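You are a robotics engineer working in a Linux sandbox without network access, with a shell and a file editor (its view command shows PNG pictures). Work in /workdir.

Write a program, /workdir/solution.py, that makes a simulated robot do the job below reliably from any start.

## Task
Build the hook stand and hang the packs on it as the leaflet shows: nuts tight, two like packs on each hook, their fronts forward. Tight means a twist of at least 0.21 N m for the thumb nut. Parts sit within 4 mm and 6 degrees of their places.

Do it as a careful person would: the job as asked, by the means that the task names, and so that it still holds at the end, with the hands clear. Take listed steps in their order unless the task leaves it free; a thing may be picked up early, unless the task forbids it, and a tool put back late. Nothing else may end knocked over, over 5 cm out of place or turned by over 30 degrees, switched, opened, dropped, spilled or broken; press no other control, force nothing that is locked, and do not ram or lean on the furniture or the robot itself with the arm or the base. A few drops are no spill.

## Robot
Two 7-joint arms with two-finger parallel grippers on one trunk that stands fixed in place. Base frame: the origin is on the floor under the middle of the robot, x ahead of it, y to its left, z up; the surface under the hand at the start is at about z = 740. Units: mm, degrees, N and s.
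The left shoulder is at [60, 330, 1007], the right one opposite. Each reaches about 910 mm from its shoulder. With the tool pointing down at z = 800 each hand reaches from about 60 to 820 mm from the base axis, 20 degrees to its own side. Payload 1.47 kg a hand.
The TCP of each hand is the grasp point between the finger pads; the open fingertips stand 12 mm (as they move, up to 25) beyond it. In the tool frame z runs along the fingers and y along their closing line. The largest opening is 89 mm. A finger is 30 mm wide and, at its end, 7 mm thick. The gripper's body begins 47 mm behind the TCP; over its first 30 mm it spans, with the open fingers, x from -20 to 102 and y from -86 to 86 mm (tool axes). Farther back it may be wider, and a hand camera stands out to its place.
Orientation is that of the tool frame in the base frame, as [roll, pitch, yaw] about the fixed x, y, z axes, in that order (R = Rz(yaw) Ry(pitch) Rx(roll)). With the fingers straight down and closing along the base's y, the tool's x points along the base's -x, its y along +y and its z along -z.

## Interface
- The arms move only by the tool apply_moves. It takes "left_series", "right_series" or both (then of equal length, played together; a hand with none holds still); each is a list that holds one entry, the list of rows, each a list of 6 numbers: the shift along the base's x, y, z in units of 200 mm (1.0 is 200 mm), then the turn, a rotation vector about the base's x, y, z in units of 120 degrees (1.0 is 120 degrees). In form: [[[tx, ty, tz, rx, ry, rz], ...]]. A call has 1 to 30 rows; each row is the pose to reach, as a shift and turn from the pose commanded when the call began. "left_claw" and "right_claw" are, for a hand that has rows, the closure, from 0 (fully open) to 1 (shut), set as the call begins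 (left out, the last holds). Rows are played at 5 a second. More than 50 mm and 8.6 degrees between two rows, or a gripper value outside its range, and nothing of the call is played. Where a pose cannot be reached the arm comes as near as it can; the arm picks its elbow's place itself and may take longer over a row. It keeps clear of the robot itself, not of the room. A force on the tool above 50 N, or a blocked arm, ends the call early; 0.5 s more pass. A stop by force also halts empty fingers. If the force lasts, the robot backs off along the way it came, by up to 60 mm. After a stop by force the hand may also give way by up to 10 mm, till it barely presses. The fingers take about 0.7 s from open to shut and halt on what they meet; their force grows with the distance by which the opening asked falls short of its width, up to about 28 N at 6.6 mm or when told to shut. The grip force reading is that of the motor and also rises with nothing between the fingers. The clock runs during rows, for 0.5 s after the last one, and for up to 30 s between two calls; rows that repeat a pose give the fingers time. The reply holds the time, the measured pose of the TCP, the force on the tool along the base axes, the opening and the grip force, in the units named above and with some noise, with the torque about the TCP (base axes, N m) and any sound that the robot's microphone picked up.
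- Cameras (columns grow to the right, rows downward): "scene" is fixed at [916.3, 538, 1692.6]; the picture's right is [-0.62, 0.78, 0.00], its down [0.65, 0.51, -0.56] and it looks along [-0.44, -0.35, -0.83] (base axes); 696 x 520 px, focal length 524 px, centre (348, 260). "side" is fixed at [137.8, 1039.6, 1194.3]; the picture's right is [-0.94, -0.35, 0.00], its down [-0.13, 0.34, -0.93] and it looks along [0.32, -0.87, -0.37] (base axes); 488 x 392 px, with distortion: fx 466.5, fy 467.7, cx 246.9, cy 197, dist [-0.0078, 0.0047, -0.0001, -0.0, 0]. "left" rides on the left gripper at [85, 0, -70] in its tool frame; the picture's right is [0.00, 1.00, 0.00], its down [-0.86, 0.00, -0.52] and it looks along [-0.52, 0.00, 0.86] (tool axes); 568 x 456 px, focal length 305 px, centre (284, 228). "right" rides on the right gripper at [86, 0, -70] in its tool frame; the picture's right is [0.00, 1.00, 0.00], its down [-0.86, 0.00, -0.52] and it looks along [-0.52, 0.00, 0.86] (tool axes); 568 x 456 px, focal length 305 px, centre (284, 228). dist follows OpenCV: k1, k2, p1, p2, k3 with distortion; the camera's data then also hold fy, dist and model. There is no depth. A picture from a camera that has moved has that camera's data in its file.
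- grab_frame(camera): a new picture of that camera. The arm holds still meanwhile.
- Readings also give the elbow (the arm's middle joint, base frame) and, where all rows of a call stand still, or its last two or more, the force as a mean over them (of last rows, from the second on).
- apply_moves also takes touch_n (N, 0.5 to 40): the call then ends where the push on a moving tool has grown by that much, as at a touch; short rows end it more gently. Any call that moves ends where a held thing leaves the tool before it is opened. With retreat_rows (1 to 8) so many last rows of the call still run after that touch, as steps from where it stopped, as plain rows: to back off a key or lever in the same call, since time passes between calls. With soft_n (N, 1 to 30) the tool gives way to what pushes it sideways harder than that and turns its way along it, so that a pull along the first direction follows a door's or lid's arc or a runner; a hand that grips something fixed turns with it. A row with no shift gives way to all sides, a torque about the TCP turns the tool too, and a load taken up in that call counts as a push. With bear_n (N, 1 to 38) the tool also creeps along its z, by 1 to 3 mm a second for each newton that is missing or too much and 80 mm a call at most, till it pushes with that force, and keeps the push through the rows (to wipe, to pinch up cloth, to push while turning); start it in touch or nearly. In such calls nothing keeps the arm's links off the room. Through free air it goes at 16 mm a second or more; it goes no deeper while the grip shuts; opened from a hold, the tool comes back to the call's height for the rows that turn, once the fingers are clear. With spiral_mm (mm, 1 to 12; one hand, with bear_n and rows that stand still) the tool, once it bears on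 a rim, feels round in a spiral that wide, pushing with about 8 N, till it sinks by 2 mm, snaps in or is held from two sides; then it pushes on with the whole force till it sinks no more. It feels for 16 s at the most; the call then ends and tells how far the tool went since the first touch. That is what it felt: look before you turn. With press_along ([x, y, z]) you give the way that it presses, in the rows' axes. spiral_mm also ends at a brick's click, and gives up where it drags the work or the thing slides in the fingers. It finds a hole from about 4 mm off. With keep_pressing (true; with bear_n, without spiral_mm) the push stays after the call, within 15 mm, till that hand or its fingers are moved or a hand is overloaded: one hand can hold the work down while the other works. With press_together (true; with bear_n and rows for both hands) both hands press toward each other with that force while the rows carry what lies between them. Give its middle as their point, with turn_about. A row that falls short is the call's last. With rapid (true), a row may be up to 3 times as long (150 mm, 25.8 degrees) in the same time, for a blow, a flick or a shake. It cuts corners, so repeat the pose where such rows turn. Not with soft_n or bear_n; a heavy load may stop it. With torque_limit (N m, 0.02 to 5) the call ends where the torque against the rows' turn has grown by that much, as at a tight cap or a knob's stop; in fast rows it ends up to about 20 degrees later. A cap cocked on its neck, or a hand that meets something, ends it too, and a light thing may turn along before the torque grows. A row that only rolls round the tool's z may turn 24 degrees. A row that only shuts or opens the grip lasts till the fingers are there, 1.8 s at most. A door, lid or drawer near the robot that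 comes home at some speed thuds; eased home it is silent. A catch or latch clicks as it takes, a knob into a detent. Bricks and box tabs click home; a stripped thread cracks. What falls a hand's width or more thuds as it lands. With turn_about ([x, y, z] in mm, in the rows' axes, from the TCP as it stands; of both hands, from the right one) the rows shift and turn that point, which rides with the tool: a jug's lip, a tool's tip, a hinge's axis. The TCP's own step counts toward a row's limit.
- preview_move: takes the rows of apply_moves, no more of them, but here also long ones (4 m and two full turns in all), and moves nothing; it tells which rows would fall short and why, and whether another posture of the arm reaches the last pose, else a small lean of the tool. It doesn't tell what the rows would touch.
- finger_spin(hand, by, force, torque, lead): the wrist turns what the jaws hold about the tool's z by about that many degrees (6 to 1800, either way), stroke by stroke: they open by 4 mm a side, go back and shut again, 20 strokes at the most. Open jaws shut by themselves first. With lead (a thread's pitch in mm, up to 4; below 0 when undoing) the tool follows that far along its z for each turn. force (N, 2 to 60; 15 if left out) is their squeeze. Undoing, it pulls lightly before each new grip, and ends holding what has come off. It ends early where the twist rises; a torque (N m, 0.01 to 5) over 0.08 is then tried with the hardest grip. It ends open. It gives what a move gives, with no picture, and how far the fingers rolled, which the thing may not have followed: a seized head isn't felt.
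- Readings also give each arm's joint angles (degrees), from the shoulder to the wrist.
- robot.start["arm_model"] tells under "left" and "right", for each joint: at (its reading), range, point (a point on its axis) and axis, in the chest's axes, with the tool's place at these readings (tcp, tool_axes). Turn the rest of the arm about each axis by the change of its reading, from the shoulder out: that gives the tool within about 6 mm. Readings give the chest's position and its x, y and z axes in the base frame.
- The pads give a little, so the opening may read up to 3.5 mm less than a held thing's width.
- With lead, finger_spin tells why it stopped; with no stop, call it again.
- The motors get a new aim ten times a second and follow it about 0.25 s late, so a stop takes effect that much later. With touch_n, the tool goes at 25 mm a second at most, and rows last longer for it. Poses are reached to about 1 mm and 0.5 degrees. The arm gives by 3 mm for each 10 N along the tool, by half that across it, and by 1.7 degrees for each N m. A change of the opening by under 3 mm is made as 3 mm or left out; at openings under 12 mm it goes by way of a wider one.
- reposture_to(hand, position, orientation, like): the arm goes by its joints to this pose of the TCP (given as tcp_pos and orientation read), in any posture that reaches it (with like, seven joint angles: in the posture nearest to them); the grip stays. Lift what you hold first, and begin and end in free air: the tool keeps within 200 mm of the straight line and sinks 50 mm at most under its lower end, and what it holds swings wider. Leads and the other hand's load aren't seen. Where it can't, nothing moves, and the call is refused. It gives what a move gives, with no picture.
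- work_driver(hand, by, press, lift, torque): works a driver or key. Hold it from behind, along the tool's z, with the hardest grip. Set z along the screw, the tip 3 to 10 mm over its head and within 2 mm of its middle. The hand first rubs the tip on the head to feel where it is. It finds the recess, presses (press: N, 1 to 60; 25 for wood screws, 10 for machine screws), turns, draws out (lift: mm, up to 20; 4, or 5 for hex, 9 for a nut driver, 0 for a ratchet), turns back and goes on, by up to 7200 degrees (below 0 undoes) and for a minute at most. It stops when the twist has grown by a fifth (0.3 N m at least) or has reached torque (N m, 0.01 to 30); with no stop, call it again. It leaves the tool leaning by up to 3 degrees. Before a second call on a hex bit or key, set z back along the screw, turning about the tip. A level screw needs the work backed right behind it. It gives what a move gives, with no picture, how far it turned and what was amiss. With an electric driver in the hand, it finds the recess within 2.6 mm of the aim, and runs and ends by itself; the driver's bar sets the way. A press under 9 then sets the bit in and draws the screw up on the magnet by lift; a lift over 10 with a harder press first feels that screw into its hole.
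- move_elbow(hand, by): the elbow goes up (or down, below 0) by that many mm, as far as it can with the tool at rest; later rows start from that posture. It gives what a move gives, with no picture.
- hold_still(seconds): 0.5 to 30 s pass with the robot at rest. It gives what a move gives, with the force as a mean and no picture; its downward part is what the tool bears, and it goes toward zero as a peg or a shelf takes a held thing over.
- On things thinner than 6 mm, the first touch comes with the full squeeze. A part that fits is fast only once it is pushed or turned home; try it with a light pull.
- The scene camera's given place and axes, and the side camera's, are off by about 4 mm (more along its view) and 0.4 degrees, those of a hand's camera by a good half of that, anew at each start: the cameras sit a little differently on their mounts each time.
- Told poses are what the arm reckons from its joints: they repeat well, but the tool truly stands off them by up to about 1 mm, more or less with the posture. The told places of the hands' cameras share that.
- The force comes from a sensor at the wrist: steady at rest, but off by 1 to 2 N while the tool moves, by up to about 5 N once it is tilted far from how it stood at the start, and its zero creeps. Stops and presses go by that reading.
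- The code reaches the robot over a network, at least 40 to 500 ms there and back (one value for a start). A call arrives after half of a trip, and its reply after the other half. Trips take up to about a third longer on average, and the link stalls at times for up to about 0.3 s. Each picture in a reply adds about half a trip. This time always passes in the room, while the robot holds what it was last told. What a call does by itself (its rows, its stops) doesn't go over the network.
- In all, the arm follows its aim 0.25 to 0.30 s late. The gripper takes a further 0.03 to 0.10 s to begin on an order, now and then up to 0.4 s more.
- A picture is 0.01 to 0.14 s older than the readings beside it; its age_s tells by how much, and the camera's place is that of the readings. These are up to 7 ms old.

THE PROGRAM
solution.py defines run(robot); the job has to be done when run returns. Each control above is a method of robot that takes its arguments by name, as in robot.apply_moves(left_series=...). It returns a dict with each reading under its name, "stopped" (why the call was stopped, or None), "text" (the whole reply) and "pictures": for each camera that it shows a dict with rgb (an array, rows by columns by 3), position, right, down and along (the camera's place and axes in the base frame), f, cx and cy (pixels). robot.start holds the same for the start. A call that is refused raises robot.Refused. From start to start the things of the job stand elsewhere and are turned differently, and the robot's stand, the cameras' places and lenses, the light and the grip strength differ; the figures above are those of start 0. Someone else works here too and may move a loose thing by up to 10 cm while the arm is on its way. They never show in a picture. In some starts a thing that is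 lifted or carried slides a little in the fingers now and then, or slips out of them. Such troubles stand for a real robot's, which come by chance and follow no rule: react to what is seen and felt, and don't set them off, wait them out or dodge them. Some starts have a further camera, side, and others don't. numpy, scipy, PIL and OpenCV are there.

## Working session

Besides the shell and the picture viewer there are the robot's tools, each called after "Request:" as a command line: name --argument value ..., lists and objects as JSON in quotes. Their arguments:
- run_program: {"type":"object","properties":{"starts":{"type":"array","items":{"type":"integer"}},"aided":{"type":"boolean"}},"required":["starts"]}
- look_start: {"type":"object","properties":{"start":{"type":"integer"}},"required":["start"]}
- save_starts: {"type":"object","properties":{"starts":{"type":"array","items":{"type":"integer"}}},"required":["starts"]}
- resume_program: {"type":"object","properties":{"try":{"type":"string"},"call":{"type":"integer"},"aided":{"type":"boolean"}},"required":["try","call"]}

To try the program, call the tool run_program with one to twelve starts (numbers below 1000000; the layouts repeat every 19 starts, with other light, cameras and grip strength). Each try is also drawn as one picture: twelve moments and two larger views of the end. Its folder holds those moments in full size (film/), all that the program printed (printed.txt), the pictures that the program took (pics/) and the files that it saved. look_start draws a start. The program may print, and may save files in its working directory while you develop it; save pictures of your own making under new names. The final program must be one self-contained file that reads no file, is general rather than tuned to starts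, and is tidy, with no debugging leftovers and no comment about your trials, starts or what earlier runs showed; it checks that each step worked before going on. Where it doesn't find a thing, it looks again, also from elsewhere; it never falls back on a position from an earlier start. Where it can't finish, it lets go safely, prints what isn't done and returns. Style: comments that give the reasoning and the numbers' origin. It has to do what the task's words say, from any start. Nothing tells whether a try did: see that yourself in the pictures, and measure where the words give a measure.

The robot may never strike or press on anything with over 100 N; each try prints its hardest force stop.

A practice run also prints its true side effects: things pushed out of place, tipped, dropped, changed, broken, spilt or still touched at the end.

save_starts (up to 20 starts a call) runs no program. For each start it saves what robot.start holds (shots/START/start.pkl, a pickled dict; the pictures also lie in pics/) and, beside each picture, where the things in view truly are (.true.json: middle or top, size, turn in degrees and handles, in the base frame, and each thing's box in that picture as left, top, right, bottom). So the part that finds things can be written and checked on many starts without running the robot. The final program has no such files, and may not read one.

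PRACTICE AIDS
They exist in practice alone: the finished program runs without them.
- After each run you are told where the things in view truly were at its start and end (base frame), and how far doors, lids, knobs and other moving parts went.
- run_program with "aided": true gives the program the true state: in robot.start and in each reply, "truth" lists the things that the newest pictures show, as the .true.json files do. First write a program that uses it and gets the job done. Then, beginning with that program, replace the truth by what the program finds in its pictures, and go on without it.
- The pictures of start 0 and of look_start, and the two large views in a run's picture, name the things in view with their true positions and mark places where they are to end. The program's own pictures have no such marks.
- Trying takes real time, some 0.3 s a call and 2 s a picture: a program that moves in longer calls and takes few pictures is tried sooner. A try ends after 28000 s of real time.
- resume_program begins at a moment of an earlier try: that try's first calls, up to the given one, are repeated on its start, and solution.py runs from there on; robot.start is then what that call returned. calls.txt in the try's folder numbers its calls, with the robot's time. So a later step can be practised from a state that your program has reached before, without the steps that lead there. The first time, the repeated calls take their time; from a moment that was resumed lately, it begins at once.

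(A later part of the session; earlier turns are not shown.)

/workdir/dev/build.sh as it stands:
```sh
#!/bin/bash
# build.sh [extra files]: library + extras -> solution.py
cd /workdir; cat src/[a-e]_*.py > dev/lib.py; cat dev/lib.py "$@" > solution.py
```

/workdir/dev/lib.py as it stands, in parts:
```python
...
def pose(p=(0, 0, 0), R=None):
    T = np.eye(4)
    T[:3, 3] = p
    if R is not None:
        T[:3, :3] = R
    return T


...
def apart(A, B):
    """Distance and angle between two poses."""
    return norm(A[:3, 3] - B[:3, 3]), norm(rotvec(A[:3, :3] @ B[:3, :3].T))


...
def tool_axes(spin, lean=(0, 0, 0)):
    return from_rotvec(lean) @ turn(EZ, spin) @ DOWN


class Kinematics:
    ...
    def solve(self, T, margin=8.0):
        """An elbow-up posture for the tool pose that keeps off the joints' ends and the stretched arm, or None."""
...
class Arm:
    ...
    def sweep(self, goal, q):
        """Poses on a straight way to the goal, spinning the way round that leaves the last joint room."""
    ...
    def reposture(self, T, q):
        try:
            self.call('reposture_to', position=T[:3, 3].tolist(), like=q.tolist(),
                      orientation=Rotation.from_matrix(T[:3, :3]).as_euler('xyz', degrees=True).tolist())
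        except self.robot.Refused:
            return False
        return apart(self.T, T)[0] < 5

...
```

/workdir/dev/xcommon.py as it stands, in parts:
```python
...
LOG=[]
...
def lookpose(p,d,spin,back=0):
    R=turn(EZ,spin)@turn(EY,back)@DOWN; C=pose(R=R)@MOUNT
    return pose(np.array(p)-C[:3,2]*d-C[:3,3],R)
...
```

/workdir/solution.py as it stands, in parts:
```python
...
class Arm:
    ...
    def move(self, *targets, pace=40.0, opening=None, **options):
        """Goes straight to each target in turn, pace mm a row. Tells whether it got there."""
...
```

```bash
cd /workdir; cat runs/007*/printed.txt | cut -c1-420 | head -c 9000
```

```text
True
post [555.   380.66 747.75] yaw -89.49 rv [ 0.01 -0.08] 0.7467437
down | None [554.5 380.1 870.8] F [-0.1  0.2 -0.1] op 35.5 | []
grip | None [554.5 380.1 870.9] F [-0.2  0.2  0.1] op 16.0 | []
lift | None [555.3 380.5 931.2] F [-0.1  0.3 -0.7] op 16.0 | []
 inhand postheld 0.68 [-0.84  0.02  0.15] [0.02 0.28 0.  ]
above | None [ 482.1 -111.9  907. ] F [ 0.2  0.3 -0.6] op 16.0 | []
in | None [ 482.  -111.7  869.8] F [-0.9  1.6  4.8] op 16.0 | []
 depth 0.35335323356684967
bear | None [ 482.8 -113.5  869.7] F [-3.6  4.5 18.3] op 16.0 | []
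 depth 0.251815783086613
post in [145.6   45.7    6.51] yaw -0.07 rv [0.26 0.02] 0.7319544 [145.65359983  44.98433507 165.50671087]
base [447.66  37.94 740.  ] yaw -94.20 rv [-0. -0.] 0.86520064
post [554.92 450.4  747.78] yaw -90.07 rv [-0.09 -0.06] 0.70462966
down | None [554.7 450.7 870.1] F [-0.4 -0.1  0.6] op 35.5 | []
grip | None [554.7 450.8 870.3] F [-0.5 -0.1  0.7] op 16.0 | []
lift | None [555.1 450.8 930.4] F [ 0.  -0.3 -1.3] op 16.0 | []
 inhand postheld 0.66 [-0.77 -0.   -0.18] [-0.04  0.33  0.01]
above | None [502.8 179.8 906. ] F [-0.6  0.1 -0.8] op 16.0 | []
in | None [503.6 179.5 869.3] F [-2.4  0.9  6.4] op 16.0 | []
 depth 0.18352777084362515
bear | None [504.8 179.3 869. ] F [-6.8  1.6 18.8] op 16.0 | []
 depth -0.11473186613511643
post in [-145.56   45.55    6.86] yaw -0.18 rv [ 0.23 -0.05] 0.63254374 [-145.7022919    44.91650262  165.85615849]
base [447.65  37.89 740.  ] yaw -94.27 rv [-0.  0.] 0.8592124
bar [303.71   8.47 740.  ] yaw -97.39 rv [-0. -0.] 0.9072104
down | None [303.9   8.6 768. ] F [-0.1 -0.3 -0.3] op 35.5 | []
grip | None [303.8   8.8 768. ] F [-0.3  0.4  0.5] op 16.0 | []
lift | None [303.8   8.4 828. ] F [-0.2 -0.2 -1.8] op 16.0 | []
studs [ 481.79240087 -110.58085257  905.50671087] [503.26598762 179.98264363 905.85615849] 291.35610919502477
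 inhand barheld 0.9 [0.03 0.03 0.12] [ 0.   -0.25  0.03]
above | None [492.7  35.4 939.8] F [-0.4  0.  -1.7] op 16.0 | []
in | None [493.6  34.9 902.9] F [-0.8  0.3  4.5] op 16.0 | []
 depth 0.481668463442702
bar on [ -0.41  46.08 134.94] yaw 0.18 rv [1.63 0.02] 0.8656508
nut [469.75 525.29 740.  ] yaw -0.00 rv [ 0. -0.] 0.67568296
down | None [470.6 525.4 768.7] F [-0.3 -0.2  0.5] op 43.7 | []
grip | None [470.5 525.4 768.8] F [-0.4 -0.2  0.3] op 26.9 | []
lift | None [470.2 525.1 829.6] F [-0.3 -0.3 -0.2] op 26.9 | []
 inhand nutheld 0.57 [ 0.87 -0.   -0.1 ] [-0.   -1.32  0.  ]
above | None [503.8 180.9 940.9] F [-0.6 -0.6  0. ] op 26.9 | []
in | stopped in row 6 (left hand): the force on the tool changed by as much as was asked; the commanded pose now lies on the row's line, as far along as the tool got [504.1 180.4 929.9] F [-0.2 -0.4  0.4] op 26.9 | ["stopped in row 6 (left hand): the force on the tool changed by as much as was asked; the commanded pose now lies on the row's line, as far along as the tool got"]
 depth 5.9296465508545
spin | None [502.8 181.8 927.1] F [-0.2 -0.2  0.3] op 41.0 | ['fingers rolled: 950.0', 'strokes: 6']
[   1.8    1.9   16.8  121.7   -0.4   56.3 -151.7] 278.0
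spin | None [502.4 180.4 925.1] F [-0.1  0.3  0.2] op 40.2 | ['fingers rolled: 900.0', 'strokes: 6']
[   6.     1.9   12.6  122.1    0.    55.6 -152.2] 339.9
spin | the twist at the wrist rose to the torque asked for [502.4 181.2 922.7] F [ 0.5 -0.2  0.3] op 40.6 | ['fingers rolled: 308.0', 'strokes: 4', 'stopped: the twist at the wrist rose to the torque asked for']
[ 7.700e+00  2.300e+00  1.080e+01  1.219e+02  1.000e-01  5.580e+01
 -7.350e+01] 376.7
nut on [ 0.01 -0.57  0.02] yaw 0.00 rv [ 0. -0.] 0.5833162
base [448.03  37.81 740.  ] yaw -94.24 rv [-0.  0.] 0.8598512
Traceback (most recent call last):
  File "solution.py", line 671, in run
    vs=looks(L,(x,y,750),250,(0,60),'nut',1010)
  File "solution.py", line 630, in looks
    travel(A,lookpose(p,d,s),z if k==0 else 0); vs.append(snap(A,tag))
    ~~~~~~^^^^^^^^^^^^^^^^^^^^^^^^^^^^^^^^^^^^
  File "solution.py", line 620, in travel
    A.move(up); ok=A.move(*A.sweep(hi,q),T,pace=48)
                           ~~~~~~~^^^^^^
  File "solution.py", line 591, in sweep
    wanted = wrap(k.azimuth(goal[:3, 3]) - k.azimuth(self.aim[:3, 3])) - k.sense * (q[6] - self.q[6])
                                                                                    ~^^^
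TypeError: 'NoneType' object is not subscriptable
```

```bash
cd /workdir
ls runs/007_start0 runs/007_start0/pics | head -80 | tr '\n' ' '; tail -45 runs/007_start0/calls.txt | tr '\n' ';'; ls -la --time-style=full-iso runs/007_start0/pics/*.png | awk '{print $7,$9}' | cut -c1-8,19- | sed 's/runs.*pics.//' | tr '\n' ';'
```

```text
runs/007_start0: calls.txt film film.png pics printed.txt solution.py  runs/007_start0/pics: 000_left.json 000_left.png 000_right.json 000_right.png 000_scene.json 000_scene.png 000_side.json 000_side.png 011_left.json 011_left.png 017_left.json 017_left.png 030_left.json 030_left.png 042_left.json 042_left.png 046_left.json 046_left.png 050_left.json 050_left.png 055_left.json 055_left.png 068_left.json 068_left.png 079_left.json 079_left.png 083_left.json 083_left.png 086_left.json 086_left.png 090_left.json 090_left.png 100_left.json 100_left.png 109_left.json 109_left.png 113_left.json 113_left.png 119_left.json 119_left.png 125_left.json 125_left.png 135_left.json 135_left.png 138_left.json 138_left.png 142_left.json 142_left.png 146_left.json 146_left.png 150_left.json 150_left.png 156_left.json 156_left.png 159_left.json 159_left.png 86 168.0 s grab_frame;87 169.2 s apply_moves;88 172.6 s apply_moves;89 172.7 s grab_frame;90 173.9 s apply_moves;91 178.6 s apply_moves;92 183.2 s apply_moves;93 186.3 s apply_moves;94 186.4 s grab_frame;95 187.6 s apply_moves;96 192.3 s apply_moves;97 197.0 s apply_moves;98 198.1 s apply_moves;99 198.2 s grab_frame;100 199.4 s apply_moves;101 200.8 s apply_moves;102 202.3 s apply_moves;103 203.8 s apply_moves;104 205.3 s apply_moves;105 207.0 s apply_moves;106 208.9 s apply_moves;107 211.5 s apply_moves;108 211.6 s grab_frame;109 213.1 s apply_moves;110 214.9 s apply_moves;111 215.0 s grab_frame;112 276.9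 s finger_spin;113 278.0 s hold_still;114 278.1 s grab_frame;115 338.8 s finger_spin;116 339.9 s hold_still;117 340.0 s grab_frame;118 375.6 s finger_spin;119 376.7 s hold_still;120 376.8 s grab_frame;121 378.0 s apply_moves;122 379.2 s apply_moves;123 380.7 s apply_moves;124 381.8 s apply_moves;125 385.3 s apply_moves;126 385.5 s grab_frame;127 386.6 s apply_moves;128 390.1 s apply_moves;129 390.2 s grab_frame;130 391.4 s apply_moves;00:00:00 000_left.png;00:00:00 000_right.png;00:00:00 000_scene.png;00:00:00 000_side.png;00:00:00 011_left.png;00:00:00 017_left.png;00:00:00 030_left.png;00:00:00 042_left.png;00:00:00 046_left.png;00:00:00 050_left.png;00:00:00 055_left.png;00:00:00 068_left.png;00:00:00 079_left.png;00:00:00 083_left.png;00:00:00 086_left.png;00:00:00 090_left.png;00:00:00 100_left.png;00:00:00 109_left.png;00:00:00 113_left.png;00:00:00 119_left.png;00:00:00 125_left.png;00:00:00 135_left.png;00:00:00 138_left.png;00:00:00 142_left.png;00:00:00 146_left.png;00:00:00 150_left.png;00:00:00 156_left.png;00:00:00 159_left.png;
```

View /workdir/runs/007_start0/film.png

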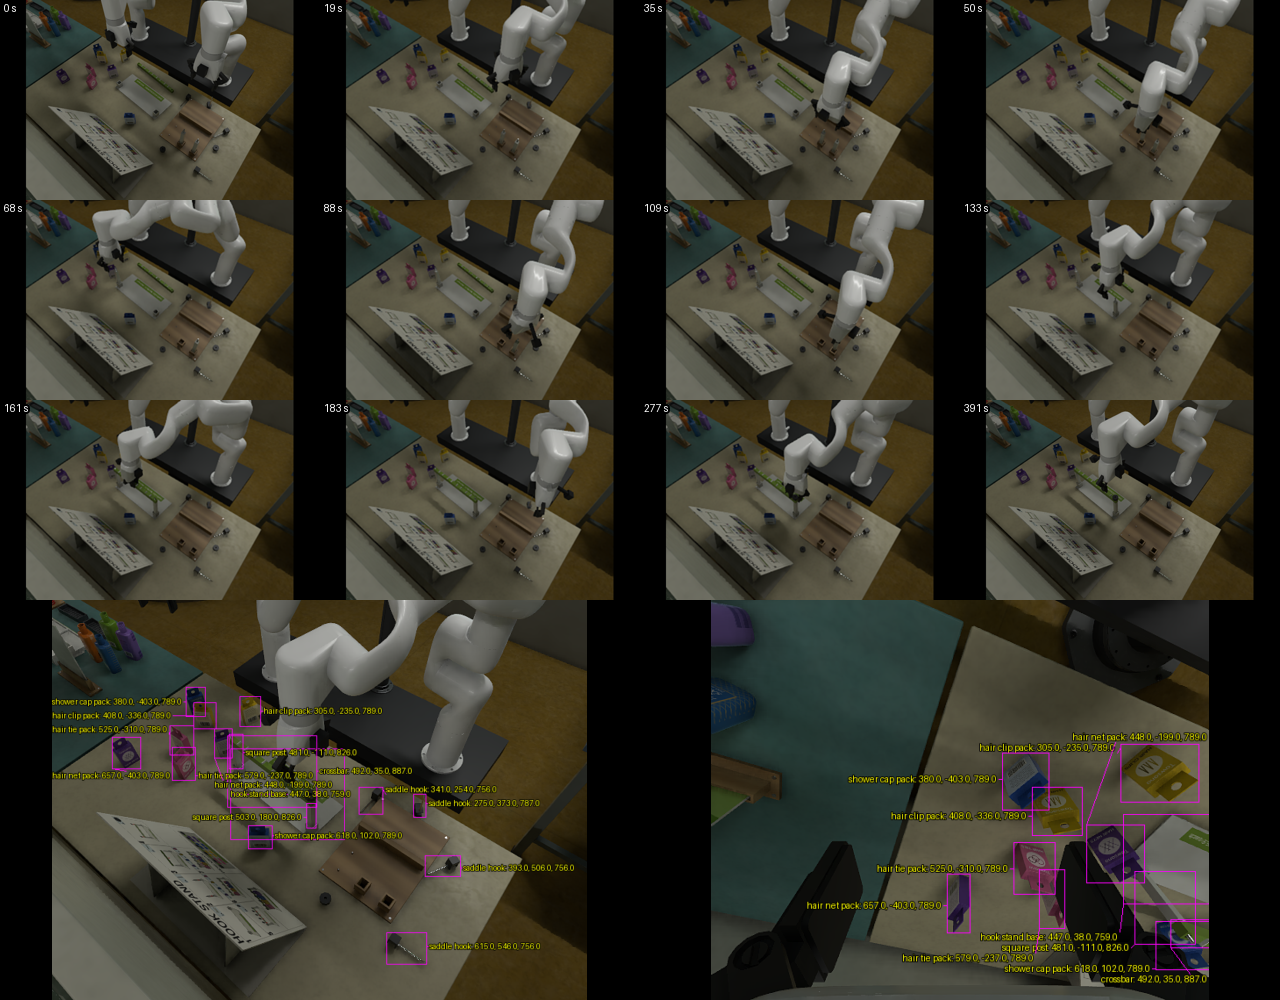

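```bash
cd /workdir; cat > dev/x2.py <<'E'
SURVEY=[(330,150,0),(560,150,10),(650,330,80),(400,350,90),(670,350,180),(450,400,180),(400,450,270),(680,350,270),(620,80,270),(400,80,270)]
def run(robot):
    import time
    L,R=Arm(robot,'left'),Arm(robot,'right'); t0=time.time()
    truth={}
    def goto(A,T):
        q=A.joints.solve(T)
        if q is None: print('no ik',T[:3,3]); return False
        ok=A.move(*A.sweep(T,q),pace=48)
        if not ok: print('short',A.name,T[:3,3].round(),np.round(apart(A.T,T),1),A.q.round(),q.round())
        return True
    def shot(A,tag):
        r=robot.grab_frame(camera=A.name)
        for t in r['truth']: truth[(t['name'],tuple(t['centre']))]=t
        LOG.append(dict(tag=tag,hand=A.name,pic=r['pictures'][A.name],tcp=A.T[:3,3].copy(),opening=A.opening,q=A.q.copy()))
    def park(A): return pose((300,A.side*560,1080),tool_axes(A.side*100))
    T=park(L); print('rep',L.reposture(T,L.joints.solve(T)))
    for A in (R,L):
        for k,(x,y,s) in enumerate(SURVEY):
            T=pose((x,A.side*(y+(50 if A is R else 0)),1040),tool_axes(A.side*s))
            if k==0: print('rep',A.reposture(T,A.joints.solve(T)))
            else: goto(A,T)
            shot(A,'survey')
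        b=[t for t in truth.values() if 'base' in t['name']][0]; c=np.r_[b['centre'][:2],750]
        for s,back,d in ((250,0,270),(170,15,260),(90,25,250),(20,-15,260)):
            if goto(A,lookpose(c,d,A.side*s,back)): shot(A,'cal')
        if A is L:
            for t in list(truth.values()):
                if 'hook' in t['name'] and 'base' not in t['name'] and (t['tilt'] or t['centre'][2] not in (756,764)):
                    for s in (70,160,250):
                        if goto(A,lookpose(np.array(t['centre']),290,s)): shot(A,'odd')
        else: goto(A,park(A))
    print(time.time()-t0)
    pickle.dump(dict(log=LOG,truth=list(truth.values()),start={k:v for k,v in robot.start.items() if k!='pictures'}),open('survey.pkl','wb'))
E
dev/build.sh dev/xcommon.py dev/x2.py
```

```text
(no output)
```

Request:
run_program --starts '[8,9,13]' --aided true

```text
start 8: the program ran to its end; ended at 100 s after 64 calls; force stops 0; side effects: none; picture: runs/008_start8/film.png
truly, at the start (base frame, mm): hook stand base middle [438.0, -18.0, 759.0], turned -91.0 degrees; square post middle [505.0, 350.0, 827.0], turned -90.0 degrees; square post middle [505.0, 280.0, 827.0], turned -90.0 degrees; crossbar middle [256.0, 78.0, 752.0], turned -76.0 degrees; saddle hook middle [426.0, 262.0, 764.0], turned 115.0 degrees; hair tie pack middle [544.0, -224.0, 789.0], turned 56.0 degrees; hair tie pack middle [256.0, -464.0, 789.0], turned 143.0 degrees; saddle hook middle [318.0, 328.0, 764.0], turned -134.0 degrees; hair clip pack middle [599.0, -420.0, 789.0], turned 6.0 degrees; hair clip pack middle [366.0, -388.0, 789.0], turned 173.0 degrees; saddle hook middle [428.0, 364.0, 764.0], turned 5.0 degrees; shower cap pack middle [428.0, -287.0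, 789.0], turned -96.0 degrees; shower cap pack middle [332.0, -320.0, 789.0], turned -108.0 degrees; saddle hook middle [556.0, -31.0, 756.0], turned -4.0 degrees; hair net pack middle [308.0, -116.0, 789.0], turned -57.0 degrees; hair net pack middle [342.0, -499.0, 789.0], turned 61.0 degrees
truly, at the end (base frame, mm): hook stand base middle [438.0, -18.0, 759.0], turned -91.0 degrees; square post middle [505.0, 350.0, 827.0], turned -90.0 degrees; square post middle [505.0, 280.0, 827.0], turned -90.0 degrees; crossbar middle [256.0, 78.0, 752.0], turned -76.0 degrees; saddle hook middle [426.0, 262.0, 764.0], turned 115.0 degrees; hair tie pack middle [544.0, -224.0, 789.0], turned 56.0 degrees; hair tie pack middle [256.0, -464.0, 789.0], turned 143.0 degrees; saddle hook middle [318.0, 328.0, 764.0], turned -134.0 degrees; hair clip pack middle [599.0, -420.0, 789.0], turned 6.0 degrees; hair clip pack middle [366.0, -388.0, 789.0], turned 173.0 degrees; saddle hook middle [428.0, 364.0, 764.0], turned 5.0 degrees; shower cap pack middle [428.0, -287.0, 789.0], turned -96.0 degrees; shower cap pack middle [332.0, -320.0, 789.0], turned -108.0 degrees; saddle hook middle [556.0, -31.0, 756.0], turned -4.0 degrees; hair net pack middle [308.0, -116.0, 789.0], turned -57.0 degrees; hair net pack middle [342.0, -499.0, 789.0], turned 61.0 degrees
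rep True
rep True
rep True
104.23045182228088

start 9: the program ran to its end; ended at 106 s after 64 calls; force stops 0; side effects: none; picture: runs/008_start9/film.png
truly, at the start (base frame, mm): hook stand base middle [585.0, -105.0, 759.0], turned 65.0 degrees; square post middle [655.0, 300.0, 827.0], turned -90.0 degrees; square post middle [655.0, 230.0, 827.0], turned -90.0 degrees; crossbar middle [410.0, -82.0, 752.0], turned -90.0 degrees; saddle hook middle [516.0, 330.0, 764.0], turned 95.0 degrees; hair tie pack middle [589.0, -373.0, 789.0], turned 118.0 degrees; hair tie pack middle [488.0, -426.0, 789.0], turned 176.0 degrees; saddle hook middle [391.0, 271.0, 764.0], turned -34.0 degrees; hair clip pack middle [522.0, -592.0, 789.0], turned -92.0 degrees; hair clip pack middle [524.0, -485.0, 789.0], turned -32.0 degrees; saddle hook middle [743.0, 200.0, 756.0], turned -15.0 degrees; shower cap pack middle [490.0, -361.0, 789.0], turned -107.0 degrees; shower cap pack middle [360.0, -490.0, 789.0], turned 124.0 degrees; saddle hook middle [463.0, 112.0, 758.0], turned -104.0 degrees; hair net pack middle [739.0, -539.0, 789.0], turned 103.0 degrees; hair net pack middle [794.0, -364.0, 789.0], turned 89.0 degrees
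truly, at the end (base frame, mm): hook stand base middle [585.0, -105.0, 759.0], turned 65.0 degrees; square post middle [655.0, 300.0, 827.0], turned -90.0 degrees; square post middle [655.0, 230.0, 827.0], turned -90.0 degrees; crossbar middle [410.0, -82.0, 752.0], turned -90.0 degrees; saddle hook middle [516.0, 330.0, 764.0], turned 95.0 degrees; hair tie pack middle [589.0, -373.0, 789.0], turned 118.0 degrees; hair tie pack middle [488.0, -426.0, 789.0], turned 176.0 degrees; saddle hook middle [391.0, 271.0, 764.0], turned -34.0 degrees; hair clip pack middle [522.0, -592.0, 789.0], turned -92.0 degrees; hair clip pack middle [524.0, -485.0, 789.0], turned -32.0 degrees; saddle hook middle [743.0, 200.0, 756.0], turned -15.0 degrees; shower cap pack middle [490.0, -361.0, 789.0], turned -107.0 degrees; shower cap pack middle [360.0, -490.0, 789.0], turned 124.0 degrees; saddle hook middle [463.0, 112.0, 758.0], turned -104.0 degrees; hair net pack middle [739.0, -539.0, 789.0], turned 103.0 degrees; hair net pack middle [794.0, -364.0, 789.0], turned 89.0 degrees
rep True
rep True
rep True
103.98450875282288

start 13: the program ran to its end; ended at 93 s after 64 calls; force stops 0; side effects: none; picture: runs/008_start13/film.png
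truly, at the start (base frame, mm): hook stand base middle [600.0, -59.0, 759.0], turned -91.0 degrees; square post middle [655.0, 400.0, 827.0], turned -90.0 degrees; square post middle [655.0, 330.0, 827.0], turned -90.0 degrees; crossbar middle [441.0, 31.0, 752.0], turned -94.0 degrees; saddle hook middle [422.0, 483.0, 750.0], turned 91.0 degrees; hair tie pack middle [479.0, -414.0, 789.0], turned -5.0 degrees; hair tie pack middle [544.0, -481.0, 789.0], turned -69.0 degrees; saddle hook middle [643.0, 190.0, 756.0], turned -105.0 degrees; hair clip pack middle [613.0, -291.0, 789.0], turned 85.0 degrees; hair clip pack middle [709.0, 62.0, 789.0], turned 97.0 degrees; saddle hook middle [677.0, 272.0, 764.0], turned 86.0 degrees; shower cap pack middle [383.0, -300.0, 789.0], turned -122.0 degrees; shower cap pack middle [396.0, -233.0, 789.0], turned 172.0 degrees; saddle hook middle [571.0, 315.0, 764.0], turned 18.0 degrees; hair net pack middle [497.0, -106.0, 789.0], turned -95.0 degrees; hair net pack middle [434.0, -173.0, 789.0], turned 173.0 degrees
truly, at the end (base frame, mm): hook stand base middle [600.0, -59.0, 759.0], turned -91.0 degrees; square post middle [655.0, 400.0, 827.0], turned -90.0 degrees; square post middle [655.0, 330.0, 827.0], turned -90.0 degrees; crossbar middle [441.0, 31.0, 752.0], turned -94.0 degrees; saddle hook middle [422.0, 483.0, 750.0], turned 91.0 degrees; hair tie pack middle [479.0, -414.0, 789.0], turned -5.0 degrees; hair tie pack middle [544.0, -481.0, 789.0], turned -69.0 degrees; saddle hook middle [643.0, 190.0, 756.0], turned -105.0 degrees; hair clip pack middle [613.0, -291.0, 789.0], turned 85.0 degrees; hair clip pack middle [709.0, 62.0, 789.0], turned 97.0 degrees; saddle hook middle [677.0, 272.0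, 764.0], turned 86.0 degrees; shower cap pack middle [383.0, -300.0, 789.0], turned -122.0 degrees; shower cap pack middle [396.0, -233.0, 789.0], turned 172.0 degrees; saddle hook middle [571.0, 315.0, 764.0], turned 18.0 degrees; hair net pack middle [497.0, -106.0, 789.0], turned -95.0 degrees; hair net pack middle [434.0, -173.0, 789.0], turned 173.0 degrees
rep True
rep True
rep True
99.95714282989502
```

```bash
cd /workdir; ls runs; tail -n 20 runs/00[89]*/printed.txt runs/010*/printed.txt | cut -c1-250
```

```text
002_start1
003_start0
004_start0
005_start0
006_start0
007_start0
008_start13
008_start8
008_start9
==> runs/008_start13/printed.txt <==
rep True
rep True
rep True
99.95714282989502

==> runs/008_start8/printed.txt <==
rep True
rep True
rep True
104.23045182228088

==> runs/008_start9/printed.txt <==
rep True
rep True
rep True
103.98450875282288tail: cannot open 'runs/010*/printed.txt' for reading: No such file or directory
```

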